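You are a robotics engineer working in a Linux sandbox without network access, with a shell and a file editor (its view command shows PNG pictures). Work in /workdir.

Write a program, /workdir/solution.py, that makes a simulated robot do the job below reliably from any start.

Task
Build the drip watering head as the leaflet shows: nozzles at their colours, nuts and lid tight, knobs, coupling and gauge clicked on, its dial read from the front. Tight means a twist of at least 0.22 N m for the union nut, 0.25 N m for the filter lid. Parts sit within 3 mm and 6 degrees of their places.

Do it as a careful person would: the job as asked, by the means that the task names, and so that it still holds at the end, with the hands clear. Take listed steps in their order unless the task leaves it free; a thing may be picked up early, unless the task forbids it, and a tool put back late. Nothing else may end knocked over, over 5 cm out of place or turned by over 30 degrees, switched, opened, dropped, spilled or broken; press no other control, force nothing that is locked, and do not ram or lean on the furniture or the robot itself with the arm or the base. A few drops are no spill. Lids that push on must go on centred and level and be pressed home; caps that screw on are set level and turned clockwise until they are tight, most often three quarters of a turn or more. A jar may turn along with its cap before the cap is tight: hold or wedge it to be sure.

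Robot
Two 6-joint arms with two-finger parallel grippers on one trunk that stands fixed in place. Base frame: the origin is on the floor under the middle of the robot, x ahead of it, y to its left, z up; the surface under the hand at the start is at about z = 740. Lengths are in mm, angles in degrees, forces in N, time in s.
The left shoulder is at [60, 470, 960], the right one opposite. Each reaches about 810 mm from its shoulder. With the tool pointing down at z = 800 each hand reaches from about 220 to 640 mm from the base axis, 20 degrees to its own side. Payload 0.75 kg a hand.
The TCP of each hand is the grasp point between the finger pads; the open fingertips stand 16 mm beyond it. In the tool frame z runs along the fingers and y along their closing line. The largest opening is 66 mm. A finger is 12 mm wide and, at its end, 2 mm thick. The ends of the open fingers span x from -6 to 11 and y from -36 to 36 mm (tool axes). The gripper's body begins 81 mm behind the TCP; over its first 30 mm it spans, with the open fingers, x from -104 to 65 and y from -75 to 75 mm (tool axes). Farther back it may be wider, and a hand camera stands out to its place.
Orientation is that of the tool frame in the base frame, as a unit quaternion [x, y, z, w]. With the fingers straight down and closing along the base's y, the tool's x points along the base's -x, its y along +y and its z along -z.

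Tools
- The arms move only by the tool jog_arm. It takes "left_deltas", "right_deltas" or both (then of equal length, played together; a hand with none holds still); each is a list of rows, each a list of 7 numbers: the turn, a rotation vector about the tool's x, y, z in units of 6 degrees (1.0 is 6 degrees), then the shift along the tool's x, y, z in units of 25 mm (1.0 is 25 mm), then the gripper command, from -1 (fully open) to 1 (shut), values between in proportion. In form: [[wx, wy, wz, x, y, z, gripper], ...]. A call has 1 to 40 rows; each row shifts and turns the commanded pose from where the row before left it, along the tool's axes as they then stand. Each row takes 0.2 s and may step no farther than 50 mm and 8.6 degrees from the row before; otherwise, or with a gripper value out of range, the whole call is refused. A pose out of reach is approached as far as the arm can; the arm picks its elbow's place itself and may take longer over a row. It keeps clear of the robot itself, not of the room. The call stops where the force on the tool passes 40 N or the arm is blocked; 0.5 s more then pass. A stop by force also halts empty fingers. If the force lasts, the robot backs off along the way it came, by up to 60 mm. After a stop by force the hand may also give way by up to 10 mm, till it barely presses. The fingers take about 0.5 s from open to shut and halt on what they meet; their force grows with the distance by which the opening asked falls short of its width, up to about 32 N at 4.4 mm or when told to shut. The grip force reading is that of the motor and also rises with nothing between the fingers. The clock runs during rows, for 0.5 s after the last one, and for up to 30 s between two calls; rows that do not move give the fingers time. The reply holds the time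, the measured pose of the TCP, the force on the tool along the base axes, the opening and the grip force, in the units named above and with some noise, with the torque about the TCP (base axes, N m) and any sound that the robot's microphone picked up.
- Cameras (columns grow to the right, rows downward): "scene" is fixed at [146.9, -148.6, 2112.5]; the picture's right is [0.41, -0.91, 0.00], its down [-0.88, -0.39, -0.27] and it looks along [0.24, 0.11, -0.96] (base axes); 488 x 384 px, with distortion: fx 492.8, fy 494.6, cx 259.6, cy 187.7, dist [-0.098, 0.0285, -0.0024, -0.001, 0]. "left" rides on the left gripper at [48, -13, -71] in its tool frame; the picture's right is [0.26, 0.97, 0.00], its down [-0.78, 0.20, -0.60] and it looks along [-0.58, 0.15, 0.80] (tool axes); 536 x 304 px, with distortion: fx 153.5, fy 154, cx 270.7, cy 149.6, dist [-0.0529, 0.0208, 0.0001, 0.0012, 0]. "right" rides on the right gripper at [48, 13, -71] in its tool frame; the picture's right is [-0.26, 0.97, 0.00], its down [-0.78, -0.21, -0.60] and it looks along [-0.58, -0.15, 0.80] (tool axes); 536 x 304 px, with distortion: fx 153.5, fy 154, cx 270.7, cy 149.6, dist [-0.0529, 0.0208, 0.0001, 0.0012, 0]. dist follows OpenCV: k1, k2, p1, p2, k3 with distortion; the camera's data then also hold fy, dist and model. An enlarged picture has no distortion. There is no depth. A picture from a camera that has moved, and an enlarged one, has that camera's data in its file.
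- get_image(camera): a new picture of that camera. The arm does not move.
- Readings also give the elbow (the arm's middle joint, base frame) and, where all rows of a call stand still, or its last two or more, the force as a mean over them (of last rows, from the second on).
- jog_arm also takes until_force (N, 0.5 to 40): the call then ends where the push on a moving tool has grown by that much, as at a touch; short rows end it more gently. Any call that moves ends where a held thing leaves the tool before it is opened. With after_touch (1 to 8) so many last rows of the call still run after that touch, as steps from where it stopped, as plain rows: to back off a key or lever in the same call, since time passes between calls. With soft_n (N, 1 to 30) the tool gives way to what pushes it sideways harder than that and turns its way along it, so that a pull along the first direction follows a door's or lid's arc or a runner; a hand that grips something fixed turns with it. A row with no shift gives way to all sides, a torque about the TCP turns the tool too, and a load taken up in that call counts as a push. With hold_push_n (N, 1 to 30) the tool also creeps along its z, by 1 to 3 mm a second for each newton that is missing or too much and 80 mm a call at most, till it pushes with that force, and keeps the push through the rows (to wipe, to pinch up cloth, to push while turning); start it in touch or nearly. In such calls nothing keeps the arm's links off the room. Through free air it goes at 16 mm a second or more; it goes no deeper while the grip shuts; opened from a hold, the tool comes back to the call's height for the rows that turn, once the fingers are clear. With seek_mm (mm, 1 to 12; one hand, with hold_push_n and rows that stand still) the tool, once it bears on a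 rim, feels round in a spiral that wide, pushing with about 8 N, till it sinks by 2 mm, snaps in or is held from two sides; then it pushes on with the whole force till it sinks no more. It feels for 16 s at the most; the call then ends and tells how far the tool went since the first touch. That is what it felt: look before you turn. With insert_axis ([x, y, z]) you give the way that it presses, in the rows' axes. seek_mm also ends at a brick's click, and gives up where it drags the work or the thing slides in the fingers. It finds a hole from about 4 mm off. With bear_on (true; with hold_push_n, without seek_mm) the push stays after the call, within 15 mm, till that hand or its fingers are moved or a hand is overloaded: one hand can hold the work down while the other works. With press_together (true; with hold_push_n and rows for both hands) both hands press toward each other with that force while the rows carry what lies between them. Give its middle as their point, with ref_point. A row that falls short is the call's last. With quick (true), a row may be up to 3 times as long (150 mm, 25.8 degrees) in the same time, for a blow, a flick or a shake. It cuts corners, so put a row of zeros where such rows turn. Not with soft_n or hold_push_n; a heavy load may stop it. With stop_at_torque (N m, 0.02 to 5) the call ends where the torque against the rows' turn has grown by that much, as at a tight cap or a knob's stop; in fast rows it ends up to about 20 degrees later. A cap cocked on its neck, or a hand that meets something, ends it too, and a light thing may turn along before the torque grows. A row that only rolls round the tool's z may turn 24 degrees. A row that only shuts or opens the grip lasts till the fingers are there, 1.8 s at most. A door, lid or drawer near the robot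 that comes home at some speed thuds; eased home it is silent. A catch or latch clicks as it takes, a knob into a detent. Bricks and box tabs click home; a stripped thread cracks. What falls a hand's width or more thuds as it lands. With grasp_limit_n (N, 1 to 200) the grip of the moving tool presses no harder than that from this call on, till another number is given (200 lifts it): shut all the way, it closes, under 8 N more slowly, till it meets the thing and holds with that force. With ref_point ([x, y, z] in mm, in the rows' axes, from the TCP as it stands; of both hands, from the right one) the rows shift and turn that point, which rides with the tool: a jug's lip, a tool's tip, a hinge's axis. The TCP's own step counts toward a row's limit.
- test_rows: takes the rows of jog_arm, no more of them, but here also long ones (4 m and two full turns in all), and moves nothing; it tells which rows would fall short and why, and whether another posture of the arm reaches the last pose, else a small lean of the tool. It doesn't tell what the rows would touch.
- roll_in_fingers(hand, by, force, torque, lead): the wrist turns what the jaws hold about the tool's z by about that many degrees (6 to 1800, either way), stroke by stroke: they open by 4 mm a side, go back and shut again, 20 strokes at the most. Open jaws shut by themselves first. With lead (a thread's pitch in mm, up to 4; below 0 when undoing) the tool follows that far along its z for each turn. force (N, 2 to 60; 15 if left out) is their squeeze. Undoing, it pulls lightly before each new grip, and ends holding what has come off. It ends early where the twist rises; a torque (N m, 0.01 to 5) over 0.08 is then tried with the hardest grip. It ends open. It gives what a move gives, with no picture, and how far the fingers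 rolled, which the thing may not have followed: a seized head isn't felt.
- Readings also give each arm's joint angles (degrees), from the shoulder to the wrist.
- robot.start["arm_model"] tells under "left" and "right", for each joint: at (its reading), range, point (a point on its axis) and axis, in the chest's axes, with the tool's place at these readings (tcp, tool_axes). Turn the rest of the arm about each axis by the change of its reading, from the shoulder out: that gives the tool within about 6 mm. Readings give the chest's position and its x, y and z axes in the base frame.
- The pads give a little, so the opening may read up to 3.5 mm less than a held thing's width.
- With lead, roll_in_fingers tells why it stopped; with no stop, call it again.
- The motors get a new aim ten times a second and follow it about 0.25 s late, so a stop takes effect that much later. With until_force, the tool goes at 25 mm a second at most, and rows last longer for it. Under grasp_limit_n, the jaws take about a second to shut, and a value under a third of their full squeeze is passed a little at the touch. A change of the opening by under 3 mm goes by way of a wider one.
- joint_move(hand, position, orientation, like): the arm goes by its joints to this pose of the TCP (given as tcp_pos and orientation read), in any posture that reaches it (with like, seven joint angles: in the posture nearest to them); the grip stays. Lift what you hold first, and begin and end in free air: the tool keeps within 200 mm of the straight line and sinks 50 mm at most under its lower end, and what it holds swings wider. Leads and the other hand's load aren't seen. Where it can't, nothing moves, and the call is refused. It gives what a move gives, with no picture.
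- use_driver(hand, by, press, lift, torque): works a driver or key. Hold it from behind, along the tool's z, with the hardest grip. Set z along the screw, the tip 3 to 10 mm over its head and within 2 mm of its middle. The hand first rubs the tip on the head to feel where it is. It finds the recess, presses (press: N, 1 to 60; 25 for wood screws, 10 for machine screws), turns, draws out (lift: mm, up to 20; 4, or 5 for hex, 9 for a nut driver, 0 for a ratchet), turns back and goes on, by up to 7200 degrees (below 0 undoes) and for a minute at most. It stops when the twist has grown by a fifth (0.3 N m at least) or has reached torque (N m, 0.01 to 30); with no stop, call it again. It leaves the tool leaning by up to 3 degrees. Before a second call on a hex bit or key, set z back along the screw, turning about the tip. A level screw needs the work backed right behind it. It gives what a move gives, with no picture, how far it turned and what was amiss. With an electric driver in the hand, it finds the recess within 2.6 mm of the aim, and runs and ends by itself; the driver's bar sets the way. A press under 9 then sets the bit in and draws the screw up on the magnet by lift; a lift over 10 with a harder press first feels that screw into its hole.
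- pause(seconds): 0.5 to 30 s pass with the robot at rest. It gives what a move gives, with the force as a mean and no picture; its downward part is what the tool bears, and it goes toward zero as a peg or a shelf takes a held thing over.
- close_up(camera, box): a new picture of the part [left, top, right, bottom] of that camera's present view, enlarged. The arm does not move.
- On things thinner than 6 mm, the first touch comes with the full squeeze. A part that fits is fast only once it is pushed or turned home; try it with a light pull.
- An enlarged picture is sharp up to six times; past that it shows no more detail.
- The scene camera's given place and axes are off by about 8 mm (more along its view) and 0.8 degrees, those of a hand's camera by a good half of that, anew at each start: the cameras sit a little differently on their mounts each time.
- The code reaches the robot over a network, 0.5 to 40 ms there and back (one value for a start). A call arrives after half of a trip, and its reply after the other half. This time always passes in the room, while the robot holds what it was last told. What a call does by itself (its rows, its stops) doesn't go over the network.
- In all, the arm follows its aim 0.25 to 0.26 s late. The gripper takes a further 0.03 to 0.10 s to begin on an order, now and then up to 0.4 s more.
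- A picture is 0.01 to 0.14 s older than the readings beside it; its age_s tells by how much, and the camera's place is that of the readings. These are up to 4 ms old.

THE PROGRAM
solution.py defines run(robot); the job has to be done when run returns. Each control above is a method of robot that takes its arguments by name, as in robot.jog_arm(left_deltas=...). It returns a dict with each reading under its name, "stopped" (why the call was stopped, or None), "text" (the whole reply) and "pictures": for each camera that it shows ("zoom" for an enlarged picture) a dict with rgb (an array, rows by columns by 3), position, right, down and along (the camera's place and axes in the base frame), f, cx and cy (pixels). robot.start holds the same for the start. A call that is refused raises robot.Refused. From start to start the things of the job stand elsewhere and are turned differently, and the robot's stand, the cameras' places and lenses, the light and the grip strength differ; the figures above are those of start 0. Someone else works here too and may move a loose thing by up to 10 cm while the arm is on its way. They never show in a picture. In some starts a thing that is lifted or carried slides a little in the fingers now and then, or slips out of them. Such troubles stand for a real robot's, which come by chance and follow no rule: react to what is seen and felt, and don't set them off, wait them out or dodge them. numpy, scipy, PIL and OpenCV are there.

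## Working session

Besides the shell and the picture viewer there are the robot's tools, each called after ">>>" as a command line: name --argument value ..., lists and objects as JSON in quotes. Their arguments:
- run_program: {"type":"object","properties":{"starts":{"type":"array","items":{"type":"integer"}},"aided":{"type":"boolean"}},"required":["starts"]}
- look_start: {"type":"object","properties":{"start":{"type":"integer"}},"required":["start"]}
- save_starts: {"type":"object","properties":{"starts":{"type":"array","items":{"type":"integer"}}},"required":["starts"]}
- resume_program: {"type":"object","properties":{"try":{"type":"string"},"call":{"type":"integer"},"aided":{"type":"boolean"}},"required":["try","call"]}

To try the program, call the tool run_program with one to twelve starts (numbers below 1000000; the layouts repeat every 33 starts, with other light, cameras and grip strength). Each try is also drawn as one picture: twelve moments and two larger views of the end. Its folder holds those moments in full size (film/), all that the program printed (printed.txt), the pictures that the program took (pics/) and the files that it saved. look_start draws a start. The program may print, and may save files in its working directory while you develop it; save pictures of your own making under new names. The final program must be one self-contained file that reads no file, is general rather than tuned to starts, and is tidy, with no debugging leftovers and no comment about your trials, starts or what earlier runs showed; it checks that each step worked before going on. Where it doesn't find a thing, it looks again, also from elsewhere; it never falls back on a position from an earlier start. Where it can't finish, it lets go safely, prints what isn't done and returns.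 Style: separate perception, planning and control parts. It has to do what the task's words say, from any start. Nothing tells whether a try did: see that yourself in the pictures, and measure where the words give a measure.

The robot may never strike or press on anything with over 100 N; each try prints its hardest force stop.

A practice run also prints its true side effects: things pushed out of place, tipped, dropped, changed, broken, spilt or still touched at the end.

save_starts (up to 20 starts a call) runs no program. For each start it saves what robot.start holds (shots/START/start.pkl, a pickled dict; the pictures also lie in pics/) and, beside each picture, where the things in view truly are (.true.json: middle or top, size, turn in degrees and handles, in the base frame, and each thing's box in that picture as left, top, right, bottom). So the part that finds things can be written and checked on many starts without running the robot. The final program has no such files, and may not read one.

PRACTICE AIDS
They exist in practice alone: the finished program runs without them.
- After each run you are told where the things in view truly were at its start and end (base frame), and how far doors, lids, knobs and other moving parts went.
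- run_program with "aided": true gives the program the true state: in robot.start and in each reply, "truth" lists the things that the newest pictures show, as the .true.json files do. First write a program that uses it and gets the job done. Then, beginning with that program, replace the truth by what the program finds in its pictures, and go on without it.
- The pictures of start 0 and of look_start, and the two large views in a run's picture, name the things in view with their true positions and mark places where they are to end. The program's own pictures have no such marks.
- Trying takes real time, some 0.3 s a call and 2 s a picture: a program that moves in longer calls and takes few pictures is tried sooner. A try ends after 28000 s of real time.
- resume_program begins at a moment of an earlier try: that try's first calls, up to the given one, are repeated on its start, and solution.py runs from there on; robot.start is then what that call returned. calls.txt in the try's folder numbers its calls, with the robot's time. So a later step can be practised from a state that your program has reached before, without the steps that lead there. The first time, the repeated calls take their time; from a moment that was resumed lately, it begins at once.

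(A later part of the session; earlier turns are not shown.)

```bash
cd /workdir && cat src/10_geometry.py src/20_models.py
```

```text
"""Builds the drip watering head that the leaflet shows.

Lengths are in mm, angles in degrees and forces in N. A pose is a 4 x 4 matrix in the base frame.
The parts of this file: geometry, models, perception, planning, control, the job.
"""
import contextlib
import copy
import itertools
import re
from collections import Counter
from dataclasses import dataclass, field

import cv2
import numpy as np
from scipy.spatial import ConvexHull
from scipy.spatial.distance import cdist
from scipy.spatial.transform import Rotation

cv2.setNumThreads(1)

HANDS = ("left", "right")
UP = np.array([0.0, 0.0, 1.0])


class Trouble(Exception):
    """A step did not work; the caller may try again."""


# ======================================================================================
# Geometry
# ======================================================================================

def rot(vector):
    """The rotation matrix of a rotation vector."""
    return cv2.Rodrigues(np.radians(np.asarray(vector, float)))[0]


def rotvec(matrix):
    return Rotation.from_matrix(matrix).as_rotvec(degrees=True)


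def pose(place=(0, 0, 0), turn=np.eye(3)):
    result = np.eye(4)
    result[:3, :3], result[:3, 3] = turn, place
    return result


def flat_pose(x, y, z, yaw=0.0):
    return pose((x, y, z), rot(UP * yaw))


def inverse(a):
    return pose(-a[:3, :3].T @ a[:3, 3], a[:3, :3].T)


def carry(a, points):
    return np.asarray(points, float) @ a[:3, :3].T + a[:3, 3]


def shifted(a, by):
    return pose(a[:3, 3] + by, a[:3, :3])


def moved(a, twist):
    """The pose shifted by twist[:3] and turned about its own origin by twist[3:], in base axes."""
    return pose(a[:3, 3] + twist[:3], rot(twist[3:]) @ a[:3, :3])


def twist_between(a, b):
    return np.r_[b[:3, 3] - a[:3, 3], rotvec(b[:3, :3] @ a[:3, :3].T)]


def length(vector):
    return np.linalg.norm(vector, axis=-1)


def unit(vector):
    return vector / (length(vector)[..., None] + 1e-12)


def heading(vector):
    return np.degrees(np.arctan2(vector[1], vector[0]))


def wrap(angle):
    return (angle + 180) % 360 - 180


def turn_onto(a, b):
    """The shortest rotation vector that takes direction a to direction b."""
    axis = np.cross(a, b)
    return unit(axis) * np.degrees(np.arctan2(length(axis), a @ b))


def angle_between(a, b):
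    return np.degrees(np.arctan2(length(np.cross(a, b)), a @ b))


def swing(axis, a, b):
    """The angle about an axis that brings direction a nearest to direction b."""
    return np.degrees(np.arctan2(np.cross(a, b) @ axis, a @ b - (a @ axis) * (b @ axis)))


def tool_turn(yaw, pitch=0.0):
    """Fingers down, pitched forward toward the heading yaw, with the camera behind them."""
    return rot(UP * yaw) @ rot((0, -pitch, 0)) @ np.diag([-1.0, 1.0, -1.0])


class Kinematics:
    """One arm's chain of six joints."""

    JOINTS = [0, 1, 3, 4, 5, 6]
    REACH = 600.0

    def __init__(self, model, chest):
        self.zero = np.array(model["at"])[self.JOINTS]
        self.limits = np.array(model["range"])[self.JOINTS]
        self.points = np.array(model["point"])[self.JOINTS] + chest
        self.axes = unit(np.array(model["axis"])[self.JOINTS])
        self.tool = pose(model["tcp"] + chest, Rotation.from_matrix(np.transpose(model["tool_axes"])).as_matrix())
        self.shoulder, self.sense = self.points[1], np.sign(self.axes[5] @ self.tool[:3, 2])
        self.wrist = carry(inverse(self.tool), self.points[4])
        links = self.points[[2, 4]] - self.points[[1, 2]]
        self.links, self.bend = length(links), angle_between(*links)
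        self.errors = np.zeros(6)       # about how far the joints lie from their readings

    def chain(self, angles):
        """The tool's pose, and a point and the direction of each joint's axis."""
        frame, points, axes = np.eye(4), [], []
        for axis, point, angle in zip(self.axes, self.points, angles - self.zero):
            points.append(carry(frame, point))
            axes.append(frame[:3, :3] @ axis)
            turn = rot(axis * angle)
            frame = frame @ pose(point - turn @ point, turn)
        return frame @ self.tool, np.array(points), np.array(axes)

    def forward(self, angles):
        return self.chain(angles)[0]

    def jacobian(self, angles, local=(0, 0, 0)):
        """The tool's pose, and the twist of a point of the tool for one degree of each joint."""
        tool, points, axes = self.chain(angles)
        return tool, np.vstack([np.radians(np.cross(axes, carry(tool, local) - points)).T, axes.T])

    def span(self, goal):
        """How far the wrist is from the shoulder in a pose."""
        return length(carry(goal, self.wrist) - self.shoulder)

    def backward(self, goal):
        """The joint angles for a pose; None near a joint's end, a stretched elbow or a straight wrist."""
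        wrist, span, (upper, lower) = carry(goal, self.wrist), self.span(goal), self.links
        if not 200 < span < self.REACH:
            return None
        angles = self.zero.copy()
        angles[2] += np.degrees(np.arccos((span ** 2 - upper ** 2 - lower ** 2) / (2 * upper * lower))) - self.bend
        for joint in (0, 1):
            _, points, axes = self.chain(angles)
            angles[joint] += swing(axes[joint], points[4] - points[joint], wrist - points[joint])
        _, points, _ = self.chain(angles)
        angles[4] = angle_between(points[4] - points[2], goal[:3, 2])
        if angles[4] < 10:
            return None
        for joint, column in ((3, 2), (5, 0)):
            tool, _, axes = self.chain(angles)
            angles[joint] = wrap(angles[joint] + swing(axes[joint], tool[:3, column], goal[:3, column]))
        tool, jacobian = self.jacobian(angles)
        angles += np.linalg.solve(jacobian, twist_between(tool, goal))
        return angles if ((angles > self.limits[:, 0] + 8) & (angles < self.limits[:, 1] - 8)).all() else None

    def weight_torques(self, angles):
        """About how many N m the arm's own weight puts on each joint."""
        tool, points, axes = self.chain(angles)
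        middles = [0.3 * points[1] + 0.7 * points[2], (points[2] + points[4]) / 2, carry(tool, (-15, 0, -130))]
        torques = np.zeros(6)
        for joint, first in ((1, 0), (2, 1), (3, 2), (4, 2)):
            arm = np.sum(middles[first:] - points[joint], axis=0)
            torques[joint] = np.cross(arm, -0.0088 * UP) @ axes[joint]
        return torques


# ======================================================================================
# Models: the shapes of the hand, the plate and the parts
# ======================================================================================

TABLE, TABLE_FRONT = 740.0, 190.0
BOARD = TABLE + 8.0
STAND_FRONT, STAND_TOP = 180.0, 845.0       # the robot's own stand


class Shape:
    """The edges that a thing shows in a picture, and the cylinders that it fills."""

    def __init__(self):
        self.circles, self.walls, self.pipes, self.lines, self.cylinders = [], [], [], [], []
        self.rims = []      # circles that show at one height on the eye's side and at another beyond

    def add_post(self, x, y, sections, circles):
        """An upright round thing: sections are (radius, z, radius, z), circles (radius, z)."""
        for r0, z0, r1, z1 in sections:
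            self.walls.append((x, y, r0, z0, r1, z1))
            self.cylinders.append((x, y, z0, x, y, z1, min(r0, r1)))
        self.circles += [(x, y, z, r) for r, z in circles]

    def add_pipe(self, a, b, radius):
        self.pipes.append((np.array(a, float), np.array(b, float), radius))
        self.cylinders.append((*a, *b, radius))

    def add_lines(self, *corners):
        self.lines += [(np.array(a, float), np.array(b, float)) for a, b in zip(corners, corners[1:])]

    def solids(self, at):
        """Rows of (one end, other end, radius) in the base frame."""
        c = np.array(self.cylinders, float).reshape(-1, 7)
        return np.c_[carry(at, c[:, :3]), carry(at, c[:, 3:6]), c[:, 6]]

    def edges(self, eye, step):
        """Points on the edges as seen from the eye, and the edges' directions there."""
        points, directions, lines = [], [], list(self.lines)
        for x, y, near, far, r in [(x, y, z, z, r) for x, y, z, r in self.circles] + self.rims:
            a = np.linspace(0, 2 * np.pi, max(6, int(2 * np.pi * r / step)), endpoint=False)
            z = np.where(eye[0] * np.cos(a) + eye[1] * np.sin(a) > r, near, far)
            points.append(np.stack([x + r * np.cos(a), y + r * np.sin(a), z], 1))
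            directions.append(np.stack([-np.sin(a), np.cos(a), 0 * a], 1))
        for x, y, r0, z0, r1, z1 in self.walls:
            to_eye = eye - (x, y, z0)
            cosine = (r0 + to_eye[2] * (r1 - r0) / (z1 - z0)) / (np.hypot(*to_eye[:2]) + 1e-9)
            for side in (-1, 1) if abs(cosine) < 1 else ():
                a = np.arctan2(to_eye[1], to_eye[0]) + side * np.arccos(cosine)
                out = np.array([np.cos(a), np.sin(a), 0])
                lines.append((r0 * out + (x, y, z0), r1 * out + (x, y, z1)))
        for a, b, r in self.pipes:
            axis = unit(b - a)
            to_eye = eye - a - axis * ((eye - a) @ axis)
            cosine = min(r / length(to_eye), 1)
            for side in (-1, 1):
                out = cosine * unit(to_eye) + side * np.sqrt(1 - cosine ** 2) * np.cross(axis, unit(to_eye))
                lines.append((a + r * out, b + r * out))
        for a, b in lines:
            count = max(1, int(length(b - a) / step))
            points.append(a + ((np.arange(count) + 0.5) / count)[:, None] * (b - a))
            directions.append(np.tile(unit(b - a), (count, 1)))
        return np.vstack(points), np.vstack(directions)


# One finger in tool axes, with y counted outward from half the opening: z, x from, x to, y from, y to.
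FINGER = [(16, -1.2, 8.5, 0, 2.1), (-30, -17.6, 18, 4.4, 21.7), (-47, -23, 26.5, 6, 26), (-81, -26, 26, 7, 28)]
FINGERTIP, PAD = np.array([3.6, 0.0, 16.0]), np.array([3.6, 0.0, 13.0])
FINGER_CORNERS = np.array([[(x, y, z) for x in (x0, x1) for y in (y0, y1)] for z, x0, x1, y0, y1 in FINGER])
FINGER_PLANES = [np.unique(ConvexHull(np.vstack(pair)).equations.round(5), axis=0)
                 for pair in zip(FINGER_CORNERS, FINGER_CORNERS[1:])]


def lattice(*spans):
    """The points of a lattice, given (from, to, count) for each axis."""
    return np.array(list(itertools.product(*[np.linspace(*span) for span in spans])))


FINGER_SKIN = np.vstack([lattice((x0, x1, 5), (y0, y1, 3), (z, z, 1))
                         for z in (16, 12, 8, 3, -3, -10, -18, -27, -37, -47, -60, -72)
                         for x0, x1, y0, y1 in [[np.interp(z, *np.array(FINGER)[::-1, [0, k]].T) for k in (1, 2, 3, 4)]]])
HAND_SKIN = np.vstack([lattice((-42, 42, 7), (-75, 75, 11), (-81, -111, 2)),
                       lattice((-104, 65, 13), (-35, 35, 6), (-81, -111, 2)),
                       lattice((32, 64, 3), (-33, 33, 5), (-66, -66, 1)),
                       lattice((-45, 45, 4), (-45, 45, 4), (-140, -220, 3))])


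def finger_skin(gap):
    """Points all over both fingers, in tool axes."""
    return np.vstack([(FINGER_SKIN + (0, gap / 2, 0)) * (1, side, 1) for side in (-1, 1)])


def finger_shape(gap):
    """The straight outlines of the open fingertips, in tool axes."""
    shape = Shape()
    for side in (-1, 1):
        for line in ([(0.0, -0.08, 16), (7.3, -0.08, 16)], [(-1.87, 0.1, 14.2), (-14.05, 3.44, -20)],
                     [(8.92, 2.91, 14.08), (13.45, 12.32, -8)]):
            shape.add_lines(*[(x, side * (gap / 2 + y), z) for x, y, z in line])
    return shape


# The plate's frame lies on the table under its middle, with the labels toward -y.
PLATE_SIZE = np.array([119.4, 99.5, 15.0])
COLUMNS = (-78.0, 0.0, 78.0)
LABEL_ROW, OUTLET_ROW, VALVE_ROW, REAR_ROW = -86.8, -58.3, 1.7, 65.7


def plate_shape():
    shape, (w, d, top), pipe = Shape(), PLATE_SIZE, 27.35
    for x in COLUMNS:
        shape.add_post(x, OUTLET_ROW, [(13.0, top, 13.0, 46.3), (13.25, 46.3, 13.25, 56.4)],
                       [(13.0, top), (13.25, 46.3), (13.25, 56.4), (10.65, 56.4)])
        shape.add_post(x, VALVE_ROW, [(14.95, top, 14.95, 47.25), (3.5, 47.25, 3.5, 58.1)],
                       [(14.95, top), (14.95, 47.25), (3.5, 47.25), (3.5, 58.1)])
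        shape.add_pipe((x, OUTLET_ROW, pipe), (x, VALVE_ROW, pipe), 9.0)
        shape.add_lines((x + 27.8, -96.3, top), (x + 27.8, -77.2, top), (x - 27.8, -77.2, top), (x - 27.8, -96.3, top))
    for x, body, shoulder, stud, end in ((-78, 15.65, 45.55, 7.3, 63.6), (78, 13.6, 45.45, 4.4, 57.6)):
        shape.add_post(x, REAR_ROW, [(body, top, body, shoulder), (stud, shoulder, stud, end)],
                       [(body, top), (body, shoulder), (stud, shoulder), (stud, end)])
    shape.add_post(0, REAR_ROW, [(28.8, top, 28.8, 61.4), (23.65, 61.4, 23.65, 78.4)],
                   [(28.8, top), (28.8, 61.4), (23.65, 78.4), (20.55, 78.4)])
    for y in (VALVE_ROW, REAR_ROW):
        shape.add_pipe((-78, y, pipe), (78, y, pipe), 11.05)
    shape.add_pipe((0, VALVE_ROW, pipe), (0, REAR_ROW, pipe), 11.05)
    shape.add_lines(*[(x * w, y * d, top - 0.5) for x, y in ((-1, -1), (1, -1), (1, 1), (-1, 1), (-1, -1))])
    return shape


PLATE = plate_shape()
PLATE_CORNERS = np.array([(-1, -1, 1), (1, -1, 1), (1, 1, 1), (-1, 1, 1)]) * PLATE_SIZE
LABEL_CORNERS = lattice((-28, 28, 2), (LABEL_ROW - 10, LABEL_ROW + 10, 2), (PLATE_SIZE[2], PLATE_SIZE[2], 1))
PLATE_HULL = np.vstack([PLATE_CORNERS, PLATE_CORNERS * (1, 1, 0), lattice((-98, 98, 2), (-75, 95, 2), (80, 80, 1))])
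PLATE_POSTS = [(x, y, r) for x, y, z0, _, _, z1, r in PLATE.cylinders if z0 == PLATE_SIZE[2] and r < 20]


def lathe(profile, circles):
    """A round part from its outline and its visible circles, both as (radius, z)."""
    shape = Shape()
    shape.add_post(0, 0, [(*a, *b) for a, b in zip(profile, profile[1:]) if b[1] > a[1]], circles)
    return shape


def circle(radius, z, count=16):
    a = np.linspace(0, 2 * np.pi, count, endpoint=False)
    return np.c_[radius * np.cos(a), radius * np.sin(a), np.full(count, z)]


def thin_ring(outer, inner, height):
    """A ring of which only the silhouette counts."""
    shape, corners = Shape(), circle((outer + inner) / 2, height / 2, 12)
    shape.rims = [(0, 0, 0.8, height - 0.8, outer), (0, 0, height - 0.8, 0.8, inner)]
    shape.cylinders = [(*a, *b, 1.5) for a, b in zip(corners, np.roll(corners, 1, 0))]
    return shape


@dataclass(eq=False)
class Kind:
    """A kind of part. Its frame lies in the middle of its underside."""
    name: str
    colour: str
    shape: Shape
    grip_width: float
    grip_height: float      # of the fingertips over its underside
    squeeze: float
    steepest: float         # how far the tool may lean while it puts the part on
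    raised: float = 0.0     # how high its holder keeps it over the board
    reversible: bool = False
    shiny: bool = False     # its sides mirror the table
    farthest: float = np.inf    # an arm that reaches farther gives way too much to push it on straight

    def __post_init__(self):
        rings = {(r, z) for _, _, z, r in self.shape.circles} | {w[k:k + 2] for w in self.shape.walls for k in (2, 4)}
        rings |= {(rim[4], z) for rim in self.shape.rims for z in rim[2:4]}
        self.hull = np.vstack([circle(r, z) for r, z in sorted(rings)])
        self.radius, self.height = self.hull[:, 0].max(), self.hull[:, 2].max()
        self.middle = UP * self.height / 2

    def resting(self, x, y, level, turn=np.eye(3)):
        """The pose in which it rests on a level with its middle over a place."""
        dx, dy, _ = turn @ self.middle
        return pose((x - dx, y - dy, level - (self.hull @ turn[2]).min()), turn)


NOZZLE_SHAPE = lathe([(10, 0), (10, 6.8), (6.4, 6.8), (6.4, 32.5), (2.9, 35), (2.9, 43), (2.2, 46)],
                     [(10, 6.8), (2.2, 46)])
NOZZLES = {colour: Kind(colour + " nozzle", colour, NOZZLE_SHAPE, 12.8, 21, 20, 35) for colour in ("red", "blue", "yellow")}
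SCREEN = Kind("filter screen", "grey",
              lathe([(14, 0), (14, 47.5)], [(14, z) for z in (0.5, 5, 15, 19, 29, 33, 43)] + [(13, 48), (10.3, 48)]),
              28, 38, 20, 35, reversible=True, shiny=True)
GASKET = Kind("filter gasket", "red", thin_ring(29, 24.3, 4), 58, 1.5, 10, 20, raised=7, reversible=True)
LID = Kind("filter lid", "green", lathe([(28.9, 0.5), (28.9, 29)], [(24.3, 0.5), (28.45, 0.9), (28.45, 30)]), 57.8, 14, 200, 30)
COUPLING = Kind("hose coupling", "yellow",
                lathe([(14.7, 0), (14.7, 20.3), (12.6, 20.3), (12.6, 30.5), (6.3, 34), (6.3, 48), (5, 52.8)],
                      [(14.6, 0), (14.4, 20.3), (12.6, 30.5), (5.1, 52.8), (3.6, 52.8)]), 25, 25, 200, 30, farthest=605)
GAUGE = Kind("pressure gauge", "grey",
             lathe([(11, 0), (11, 16), (21.7, 16), (21.7, 31)], [(11, 0.3), (21.7, 16), (21.1, 32), (19.6, 32)]),
             43.4, 19, 200, 30, shiny=True)
KNOB = Kind("valve knob", "green", lathe([(14.4, 2), (14.4, 16.5)], [(4.4, 0.1), (13.95, 0.1), (14, 18)]), 27.8, 6, 200, 35)
SEAL = Kind("rubber seal", "red", lathe([(9.8, 1), (9.8, 4)], [(9.8, 0.9), (8.8, 5), (4.9, 5)]),
            20, 2.6, 6, 20, raised=7, reversible=True)
NUT = Kind("union nut", "grey", lathe([(18.2, 0.5), (18.2, 15)], [(13.4, 0.5), (17.3, 0.7), (17.35, 16.1), (7.5, 16.1)]),
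           35.6, 4, 200, 30)
GASKET_WALL = 26.6          # the middle of the gasket's wall lies this far from its axis
RINGS = (SEAL, GASKET)
# How a part is pressed from above: the opening of the fingers, and the height of their tips on it.
PRESSED = {COUPLING: (16, 33), GAUGE: (0.5, 32), KNOB: (0.5, 18), GASKET: (50.5, 4), SEAL: (5, 5)}
KINDS = [SCREEN, GASKET, LID, COUPLING, GAUGE, KNOB, SEAL, NUT, *NOZZLES.values()]
KITS = ((GASKET, LID, COUPLING, GAUGE), (KNOB, SEAL, NUT, *NOZZLES.values()))       # each is laid out on a board


WELL_SEEN = 0.62


@dataclass(eq=False)
class Part:
    kind: Kind
    pose: np.ndarray
    score: float = 1.0      # how well it was seen
    dial: float = 0.0       # by how much a gauge's dial is turned in its frame

    @property
    def centre(self):
        return carry(self.pose, self.kind.middle)

    @property
    def hull(self):
        return carry(self.pose, self.kind.hull)

    @property
    def solids(self):
        return self.kind.shape.solids(self.pose)

    @property
    def upright(self):
        return self.pose[2, 2] > 0.7

    def carried(self, by):
        return Part(self.kind, by @ self.pose, self.score, self.dial)


@dataclass(eq=False)
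class Seat:
    """Where a part belongs on the plate. The heights are those of the part's underside."""
    kind: Kind
    x: float
    y: float
    rim: float              # where it first meets the plate's fitting
    rest: float             # how far the hand takes it down
    home: float             # where it ends
    fastening: str = "none"
    height: float = None    # where the part is now, if it is there
    turned: float = 0.0     # how far it has been screwed on
    high_side: float = None     # the heading in which a gasket hangs on the neck
    fast: bool = False      # clicked on, tight or lying flat
    done: bool = False

    def empty(self):
        self.height, self.turned, self.high_side, self.fast, self.done = None, 0.0, None, False, False

    def at(self, z, yaw=0.0):
        return flat_pose(self.x, self.y, z, yaw)


def leaflet_steps(colours):
    """The seats in the order of the leaflet, given the colours of the three labels."""
    return ([Seat(SCREEN, 0, REAR_ROW, 78.4, 42.0, 42.0), Seat(GASKET, 0, REAR_ROW, 78.4, 77.4, 61.4),
             Seat(LID, 0, REAR_ROW, 78.4, 75.0, 66.0, "screw"), Seat(COUPLING, -78, REAR_ROW, 63.6, 45.3, 45.7, "click"),
             Seat(GAUGE, 78, REAR_ROW, 57.6, 45.5, 46.0, "click")]
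            + [Seat(KNOB, x, VALVE_ROW, 58.1, 47.3, 48.0, "click") for x in COLUMNS]
            + [Seat(SEAL, x, OUTLET_ROW, 56.4, 54.6, 46.0) for x in COLUMNS]
            + [Seat(NOZZLES[colour], x, OUTLET_ROW, 56.4, 51.0, 51.0) for x, colour in zip(COLUMNS, colours)]
            + [Seat(NUT, x, OUTLET_ROW, 97.0, 54.5, 48.3, "screw") for x in COLUMNS])
```

```bash
cd /workdir && for s in 283 265 275 281 266 271; do echo "== $s"; grep -h 'OFFSET\|RESULT\|CLEARED\|PRINT\|closed\|SEATED\|PRESS' runs/040_start$s/log.txt | cut -c1-200 | head -30; done; cat dev/ex26.py
```

```text
== 283
 138.3 PRINT Trouble: stopped in row 5 (left hand): the held thing left the tool; the commanded pose is now the measured one
 232.0   closed 26.8 16.7
 263.8   SEATED True True 0.83 82 [-0.2  0.1  0.6 -0.3  0.1]  v47
 263.8 OFFSET (np.float64(0.3893468026982374), np.float64(1.9617362379353296))
 290.0   closed 2.9 10.0
 322.7   SEATED True False 0.98 97 [ -0.1   0.7   9.7 -18.9  -5.8]  v57
 322.7  PRESS -72.71100078319891
 344.9   SEATED True True 0.90 75 [-0.2 -1.3  0.6  2.4 -0.9]  v60
 344.9 RESULT 0 0 True True [('filter screen', [335.0, 52.0, 806.0], -57.0, 0), ('filter gasket', [334.0, 50.0, 804.0], -30.0, 0)]
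 364.3 CLEARED [('filter gasket', [334.0, 50.0, 804.0], -30.0, 0)]
 364.3 OFFSET (np.float64(2.6661215141789247), np.float64(1.3754257783073134))
1185.4 PRINT Trouble: no filter gasket is to be found
1208.6   SEATED True True 0.90 84 [ 1.9 -1.7  1.9 -3.  -2.1]  v221
2078.1 PRINT Trouble: no filter gasket is to be found
2098.8   SEATED False True 0.88 80 [ 2.8 -1.1  1.7 -2.2 -3.2]  v380
2101.5   SEATED True True 0.87 85 [ 0.8  1.   0.5  0.3 -1.1]  v382
2101.5 PRINT Trouble: no filter gasket is to be found
2123.6   SEATED False True 0.91 81 [ 2.6 -1.6  1.6 -2.8 -3. ]  v386
2126.2   SEATED True True 0.91 88 [ 0.6  1.1  0.6  0.4 -0.9]  v388
2126.2 PRINT Trouble: no filter gasket is to be found
2148.2   SEATED False True 0.90 83 [ 2.8 -1.1  1.5 -2.2 -3.2]  v392
2150.8   SEATED True True 0.88 85 [ 0.9  0.9  0.4  0.2 -1.2]  v394
2150.8 PRINT Trouble: no filter gasket is to be found
2173.0   SEATED False True 0.91 80 [ 2.6 -1.7  1.6 -2.9 -3. ]  v398
2175.7   SEATED True True 0.89 85 [ 0.9  0.8  0.4  0.1 -1.1]  v400
2175.7 PRINT Trouble: no filter gasket is to be found
2197.7   SEATED False True 0.87 79 [ 3.1 -1.4  1.6 -2.6 -3.6]  v404
2200.4   SEATED True True 0.88 85 [ 1.   0.9  0.4  0.3 -1.3]  v406
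2200.4 PRINT Trouble: no filter gasket is to be found
2222.4   SEATED True True 0.83 81 [ 2.4 -0.7  1.8 -1.7 -2.7]  v410
== 265
 186.7   closed 26.7 19.1
 226.8   closed 26.7 19.2
 254.6   SEATED True True 0.84 87 [-0.4 -0.3  0.9 -0.5  0.4]  v47
 254.6 OFFSET (np.float64(-0.3959066718186179), np.float64(1.960422889891236))
 280.6   closed 4.7 7.3
 303.9   SEATED True False 0.94 93 [-0.8 -0.1  9.7 16.2  6.2]  v57
 303.9  PRESS -55.008114386065145
 328.0   SEATED True True 0.90 74 [ 0.3 -0.5  0.6  0.   0.3]  v60
 328.0 RESULT 0 0 True True [('filter screen', [343.0, 28.0, 806.0], -59.0, 0), ('filter gasket', [343.0, 27.0, 804.0], -41.0, 0)]
 344.2 CLEARED [('filter gasket', [343.0, 27.0, 804.0], -41.0, 0)]
 344.2 OFFSET (np.float64(-1.9114655855538532), np.float64(2.312206590087327))
1153.4 PRINT Trouble: no filter gasket is to be found
1172.7   SEATED True True 0.87 87 [ 2.1 -0.3  2.1 -1.  -2.3]  v216
1989.3 PRINT Trouble: no filter gasket is to be found
2005.5   SEATED True True 0.88 88 [ 2.6 -0.1  1.9 -0.7 -2.8]  v364
2005.5 PRINT Trouble: no filter gasket is to be found
2019.6   SEATED True True 0.90 84 [ 3.  -0.3  1.6 -1.  -3.2]  v368
2019.6 PRINT Trouble: no filter gasket is to be found
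2033.2   SEATED True True 0.90 86 [ 2.3  0.3  1.8 -0.2 -2.4]  v372
2033.2 PRINT Trouble: no filter gasket is to be found
2047.3   SEATED True True 0.90 87 [ 2.6 -0.1  1.8 -0.7 -2.8]  v376
2047.3 PRINT Trouble: no filter gasket is to be found
2060.9   SEATED True True 0.88 85 [ 2.5 -0.6  1.8 -1.4 -2.7]  v380
2060.9 PRINT Trouble: no filter gasket is to be found
2074.5   SEATED True True 0.91 85 [ 2.6 -0.4  1.8 -1.1 -2.8]  v384
2074.5 RESULT 1 6 False False [('filter screen', [343.0, 28.0, 806.0], -59.0, 0), ('filter gasket', [343.0, 27.0, 804.0], -41.0, 0)]
== 275
 118.1   closed 26.6 19.3
 182.2   SEATED True True 0.89 84 [ 0.6  0.2  0.3  0.1 -0.5]  v40
 182.2 OFFSET (np.float64(-1.6757902543431873), np.float64(1.091662504370465))
 211.3   closed 4.6 8.3
 247.0   closed 2.8 11.2
 275.5   SEATED True False 0.81 126 [ -0.    0.4  11.6 -16.7  11.8]  v54
 275.5  PRESS -31.79311295455658
 293.8   SEATED False False 0.85 98 [  0.3   0.5   9.5 -17.2  13.2]  v57
 296.3   SEATED False False 0.90 106 [ -0.3   0.5  10.7 -17.   14.1]  v59
 299.0   SEATED False False 0.87 94 [ -0.1   0.6  10.8 -18.6  12.9]  v61
 302.9   SEATED False False 0.79 134 [ -0.3   1.1  12.2 -16.9  13.9]  v63
 302.9 PRINT Trouble: the filter gasket is not seen in its place
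 316.6   SEATED True True 0.83 90 [ 2.  -0.7  1.4 -0.6 -2.3]  v67
 330.2   closed 55.8 9.4
 335.1 PRINT Trouble: stopped in row 4 (left hand): the held thing left the tool; the commanded pose is now the measured one
 352.5   SEATED True True 0.81 104 [-0.7 -0.3  8.5 -5.5 -2. ]  v74
 352.5 RESULT 0 2 True True [('filter screen', [460.0, 96.0, 806.0], 149.0, 0), ('filter gasket', [459.0, 97.0, 815.0], -15.0, 21)]
 377.4   closed 55.6 8.2
 381.8 PRINT Trouble: stopped in row 4 (left hand): the held thing left the tool; the commanded pose is now the measured one
 391.1 CLEARED [('filter gasket', [460.0, 97.0, 815.0], -16.0, 22)]
 391.1 OFFSET (np.float64(2.7896445675616333), np.float64(1.103577449331884))
 398.0   SEATED True False 0.77 129 [ -0.2   0.5  11.4 -20.6   3.1]  v83
 398.0  PRESS -4.873626566621273
 413.1   SEATED False False 0.80 120 [ -0.4   0.7  11.3 -22.6   1.3]  v86
 415.8   SEATED True False 0.71 97 [ -0.7  -0.1   4.6 -11.7   6.4]  v88
 415.8  PRESS -25.09791008999894
 432.9   SEATED False False 0.78 141 [ -0.2   1.9  11.9 -22.6   2.9]  v91
 435.4   SEATED False False 0.90 140 [  0.1   1.7  11.7 -22.    2.8]  v93
 438.3   SEATED False False 0.85 146 [ -0.    1.8  11.8 -22.5   3. ]  v95
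 442.3   SEATED True False 0.87 157 [  0.    1.7  12.  -20.2   3.1]  v97
== 281
 289.5   closed 26.7 17.4
 323.0   SEATED True True 0.85 91 [ 0.6  0.5 -0.4 -0.2 -0.2]  v55
 323.0 OFFSET (np.float64(-1.9191533589476697), np.float64(-0.5628946480824603))
 346.1   closed 4.6 11.4
 352.8 PRINT Trouble: stopped in row 14 (right hand): the held thing left the tool; the commanded pose is now the measured one
 372.9   SEATED True True 0.83 88 [ 2.3  0.5  1.8 -0.5 -2.5]  v63
 413.5   closed 4.3 10.1
 439.0   SEATED True True 1.00 47 [ 1.3 -0.1  0.5  1.  -0.7]  v75
 439.0 RESULT 0 1 True True [('filter screen', [255.0, 90.0, 806.0], -1.0, 0), ('filter gasket', [255.0, 89.0, 804.0], -29.0, 0)]
 457.0   closed 56.0 9.7
 461.6 PRINT Trouble: stopped in row 4 (left hand): the held thing left the tool; the commanded pose is now the measured one
 471.0 CLEARED [('filter gasket', [253.0, 88.0, 804.0], -25.0, 0)]
 471.0 OFFSET (np.float64(-1.2935008356998958), np.float64(2.7068165043171417))
 477.5   SEATED True True 0.99 85 [-0.9 -0.8  0.5  0.2  0.5]  v82
 477.5 RESULT 1 0 True True [('filter screen', [255.0, 90.0, 806.0], -1.0, 0), ('filter gasket', [253.0, 88.0, 804.0], -25.0, 0)]
 483.0 PRINT Trouble: the filter gasket is not seen any more
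 499.1   SEATED False True 0.74 72 [ 3.2  1.1  2.3  0.2 -3.5]  v88
 501.9   SEATED True True 0.86 88 [ 0.3  1.2  0.8  0.4 -0.6]  v90
 508.4 PRINT Trouble: the filter gasket is not seen any more
 524.2   SEATED False True 0.70 87 [ 4.9  0.9  2.3 -0.  -5.5]  v96
 527.0   SEATED True True 0.86 88 [ 0.5  1.2  0.7  0.4 -0.7]  v98
 540.8   closed 57.7 9.7
 545.4 PRINT Trouble: stopped in row 4 (left hand): the held thing left the tool; the commanded pose is now the measured one
 555.9 CLEARED [('filter gasket', [254.0, 88.0, 804.0], -25.0, 0)]
 555.9 OFFSET (np.float64(1.0546605375683369), np.float64(-3.858457094551664))
 562.4   SEATED True True 1.00 91 [ 0.2 -1.1  0.8  1.3 -0.9]  v105
 562.4 RESULT 2 0 True True [('filter screen', [255.0, 90.0, 806.0], -1.0, 0), ('filter gasket', [254.0, 88.0, 804.0], -25.0, 0)]
 567.8 PRINT Trouble: the filter gasket is not seen any more
 583.6   SEATED True True 0.82 57 [ 0.9 -1.2  1.4 -2.5 -0.8]  v111
 597.7 CLEARED [('filter gasket', [254.0, 88.0, 804.0], -25.0, 0)]
== 266
 262.0   closed 26.6 19.3
 308.2   SEATED True True 0.88 84 [ 0.1 -1.   0.9 -0.4 -0.4]  v54
 308.2 OFFSET (np.float64(1.227900520051478), np.float64(1.5786894288799522))
 333.9   closed 4.5 12.0
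 361.5   SEATED True True 0.90 89 [-1.5 -0.1  1.3 -0.8  0.8]  v64
 361.5 RESULT 0 0 True True [('filter screen', [379.0, 31.0, 806.0], -176.0, 0), ('filter gasket', [377.0, 31.0, 804.0], -32.0, 0)]
 382.4   closed 57.7 8.6
 385.3 PRINT Trouble: stopped in row 7 (left hand): the held thing left the tool; the commanded pose is now the measured one
 394.7 CLEARED [('filter gasket', [378.0, 31.0, 811.0], -31.0, 15)]
 394.7 OFFSET (np.float64(2.6117750645207662), np.float64(-1.4760186355014455))
 401.7   SEATED True False 1.00 83 [-0.9  0.3  8.1 11.6  8.9]  v70
 401.7  PRESS -136.16049269972217
 425.6   SEATED True True 0.95 84 [-1.3  0.7  1.8  0.   0.2]  v73
 425.6 RESULT 1 0 True True [('filter screen', [379.0, 31.0, 806.0], -176.0, 0), ('filter gasket', [378.0, 32.0, 804.0], -33.0, 0)]
 437.9 PRINT Trouble: the filter gasket is not seen any more
 453.8   SEATED True True 0.72 87 [ 1.1  0.3  3.5 -0.1 -1. ]  v79
 467.3 CLEARED [('filter gasket', [378.0, 32.0, 804.0], -33.0, 0)]
 467.3 OFFSET (np.float64(-2.0313513923818336), np.float64(3.445810720377483))
1257.1 PRINT Trouble: no filter gasket is to be found
1273.4   SEATED True True 0.72 86 [ 1.2  0.8  3.   0.6 -1. ]  v240
2098.5 PRINT Trouble: no filter gasket is to be found
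2113.8   SEATED False True 0.81 68 [ 10.3  -5.8   2.2  -7.2 -11.7]  v396
2116.4   SEATED True True 0.80 87 [-0.7 -0.3  1.9 -0.6  0.6]  v398
2116.4 PRINT Trouble: no filter gasket is to be found
2129.5   SEATED True True 0.79 84 [ 1.2  0.5  2.5  0.1 -0.9]  v402
2129.5 PRINT Trouble: no filter gasket is to be found
2142.6   SEATED True True 0.76 57 [ 1.6  0.4  2.5  0.1 -1.5]  v406
2142.6 PRINT Trouble: no filter gasket is to be found
2155.7   SEATED True True 0.80 88 [ 1.3  0.5  2.8  0.2 -1.2]  v410
2155.7 PRINT Trouble: no filter gasket is to be found
== 271
 253.9   closed 26.7 18.7
 280.8   SEATED True True 0.91 107 [ 0.4 -0.5  0.2 -0.6 -0.1]  v51
 280.8 OFFSET (np.float64(1.9512718091664225), np.float64(-0.43879189458374956))
 306.1   closed 4.7 10.0
 333.0   SEATED True False 0.86 108 [-0.7 -0.7 10.8 12.3 -0.9]  v61
 333.0  PRESS -111.88672217357035
 356.2   SEATED False False 0.86 78 [ -1.4  -2.5   9.4  16.4 -13.8]  v64
 359.5   SEATED False False 0.90 136 [ -2.   -2.6  11.5  20.2 -14.2]  v66
 362.2   SEATED False False 0.83 160 [ -2.2  -2.5  11.9  19.6 -13.7]  v68
 366.2   SEATED False False 1.00 37 [-1.9 -2.1  8.5 21.9 -8.4]  v70
 366.2 PRINT Trouble: the filter gasket is not seen in its place
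 384.6   SEATED True True 0.85 82 [-0.1  0.4  1.2 -0.1 -1. ]  v74
 404.2   closed 56.4 8.1
 407.5 PRINT Trouble: stopped in row 8 (left hand): the held thing left the tool; the commanded pose is now the measured one
 429.1   SEATED True True 0.76 95 [-0.7 -1.8  5.3  3.5  0.2]  v81
 429.1 RESULT 0 2 True True [('filter screen', [365.0, -3.0, 806.0], 44.0, 0), ('filter gasket', [365.0, -8.0, 816.0], -88.0, 25)]
 445.1   closed 57.7 8.0
 448.2 PRINT Trouble: stopped in row 8 (right hand): the held thing left the tool; the commanded pose is now the measured one
 462.4 CLEARED [('filter gasket', [364.0, -6.0, 815.0], -82.0, 24)]
 462.4 OFFSET (np.float64(-2.796471774904871), np.float64(-1.086160951314491))
 473.5   SEATED True True 0.95 134 [-1.3 -1.6 12.3  1.1 -2.7]  v88
 473.5 RESULT 1 0 True True [('filter screen', [365.0, -3.0, 806.0], 44.0, 0), ('filter gasket', [364.0, -6.0, 815.0], -82.0, 24)]
 512.6   closed 57.7 9.1
 517.5 PRINT Trouble: stopped in row 3 (right hand): the held thing left the tool; the commanded pose is now the measured one
 533.4 CLEARED [('filter gasket', [365.0, -9.0, 815.0], -86.0, 25)]
 533.4 OFFSET (np.float64(2.9053349796275474), np.float64(2.7493687741284543))
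 544.5   SEATED False False 0.98 125 [ -1.1  -3.   11.6  -1.9 -12.7]  v98
 547.2   SEATED False False 0.84 156 [-0.6 -3.9 13.1 12.7  2.3]  v100
 551.5   SEATED False True 0.76 50 [ 0.7 -3.6 -3.6 -4.9 -2.1]  v102
 551.5 PRINT Trouble: the filter gasket is not seen in its place

def run(robot):
    try:
        job=Job(robot); job.attempt(3,job.get_ready); job.attempt(3,job.fill,job.bench.seats[0]); seat=job.bench.seats[1]; normal=Hands.PECKS
        rng=np.random.default_rng(int(robot.start['left_tcp_pos'][0]*10))
        for k in range(5):
            a,r=rng.uniform(0,6.28),(2,3,4,5,7)[k]; Hands.PECKS=[(r*np.cos(a),r*np.sin(a))]*2; say('OFFSET',Hands.PECKS[0])
            for n in range(7):
                job.attempt(1,job.fill,seat); Hands.PECKS=normal
                if seat.done: break
            say('RESULT',k,n,seat.done,seat.fast,truth(job,['filter gasket','filter screen']))
            if not seat.done or k==4: break
            part=Part(GASKET,job.bench.plate.pose@seat.at(seat.home+1.5)); seat.empty(); job.bench.loose.append(part)
            for n in range(4):
                if part in job.bench.loose and length((part.centre-job.bench.place(seat))[:2])<20: job.attempt(1,job.clear_away,part,None)
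            say('CLEARED',truth(job,['filter gasket']))
        job.attempt(1,job.finish)
    except BaseException: say(traceback.format_exc()); raise
```

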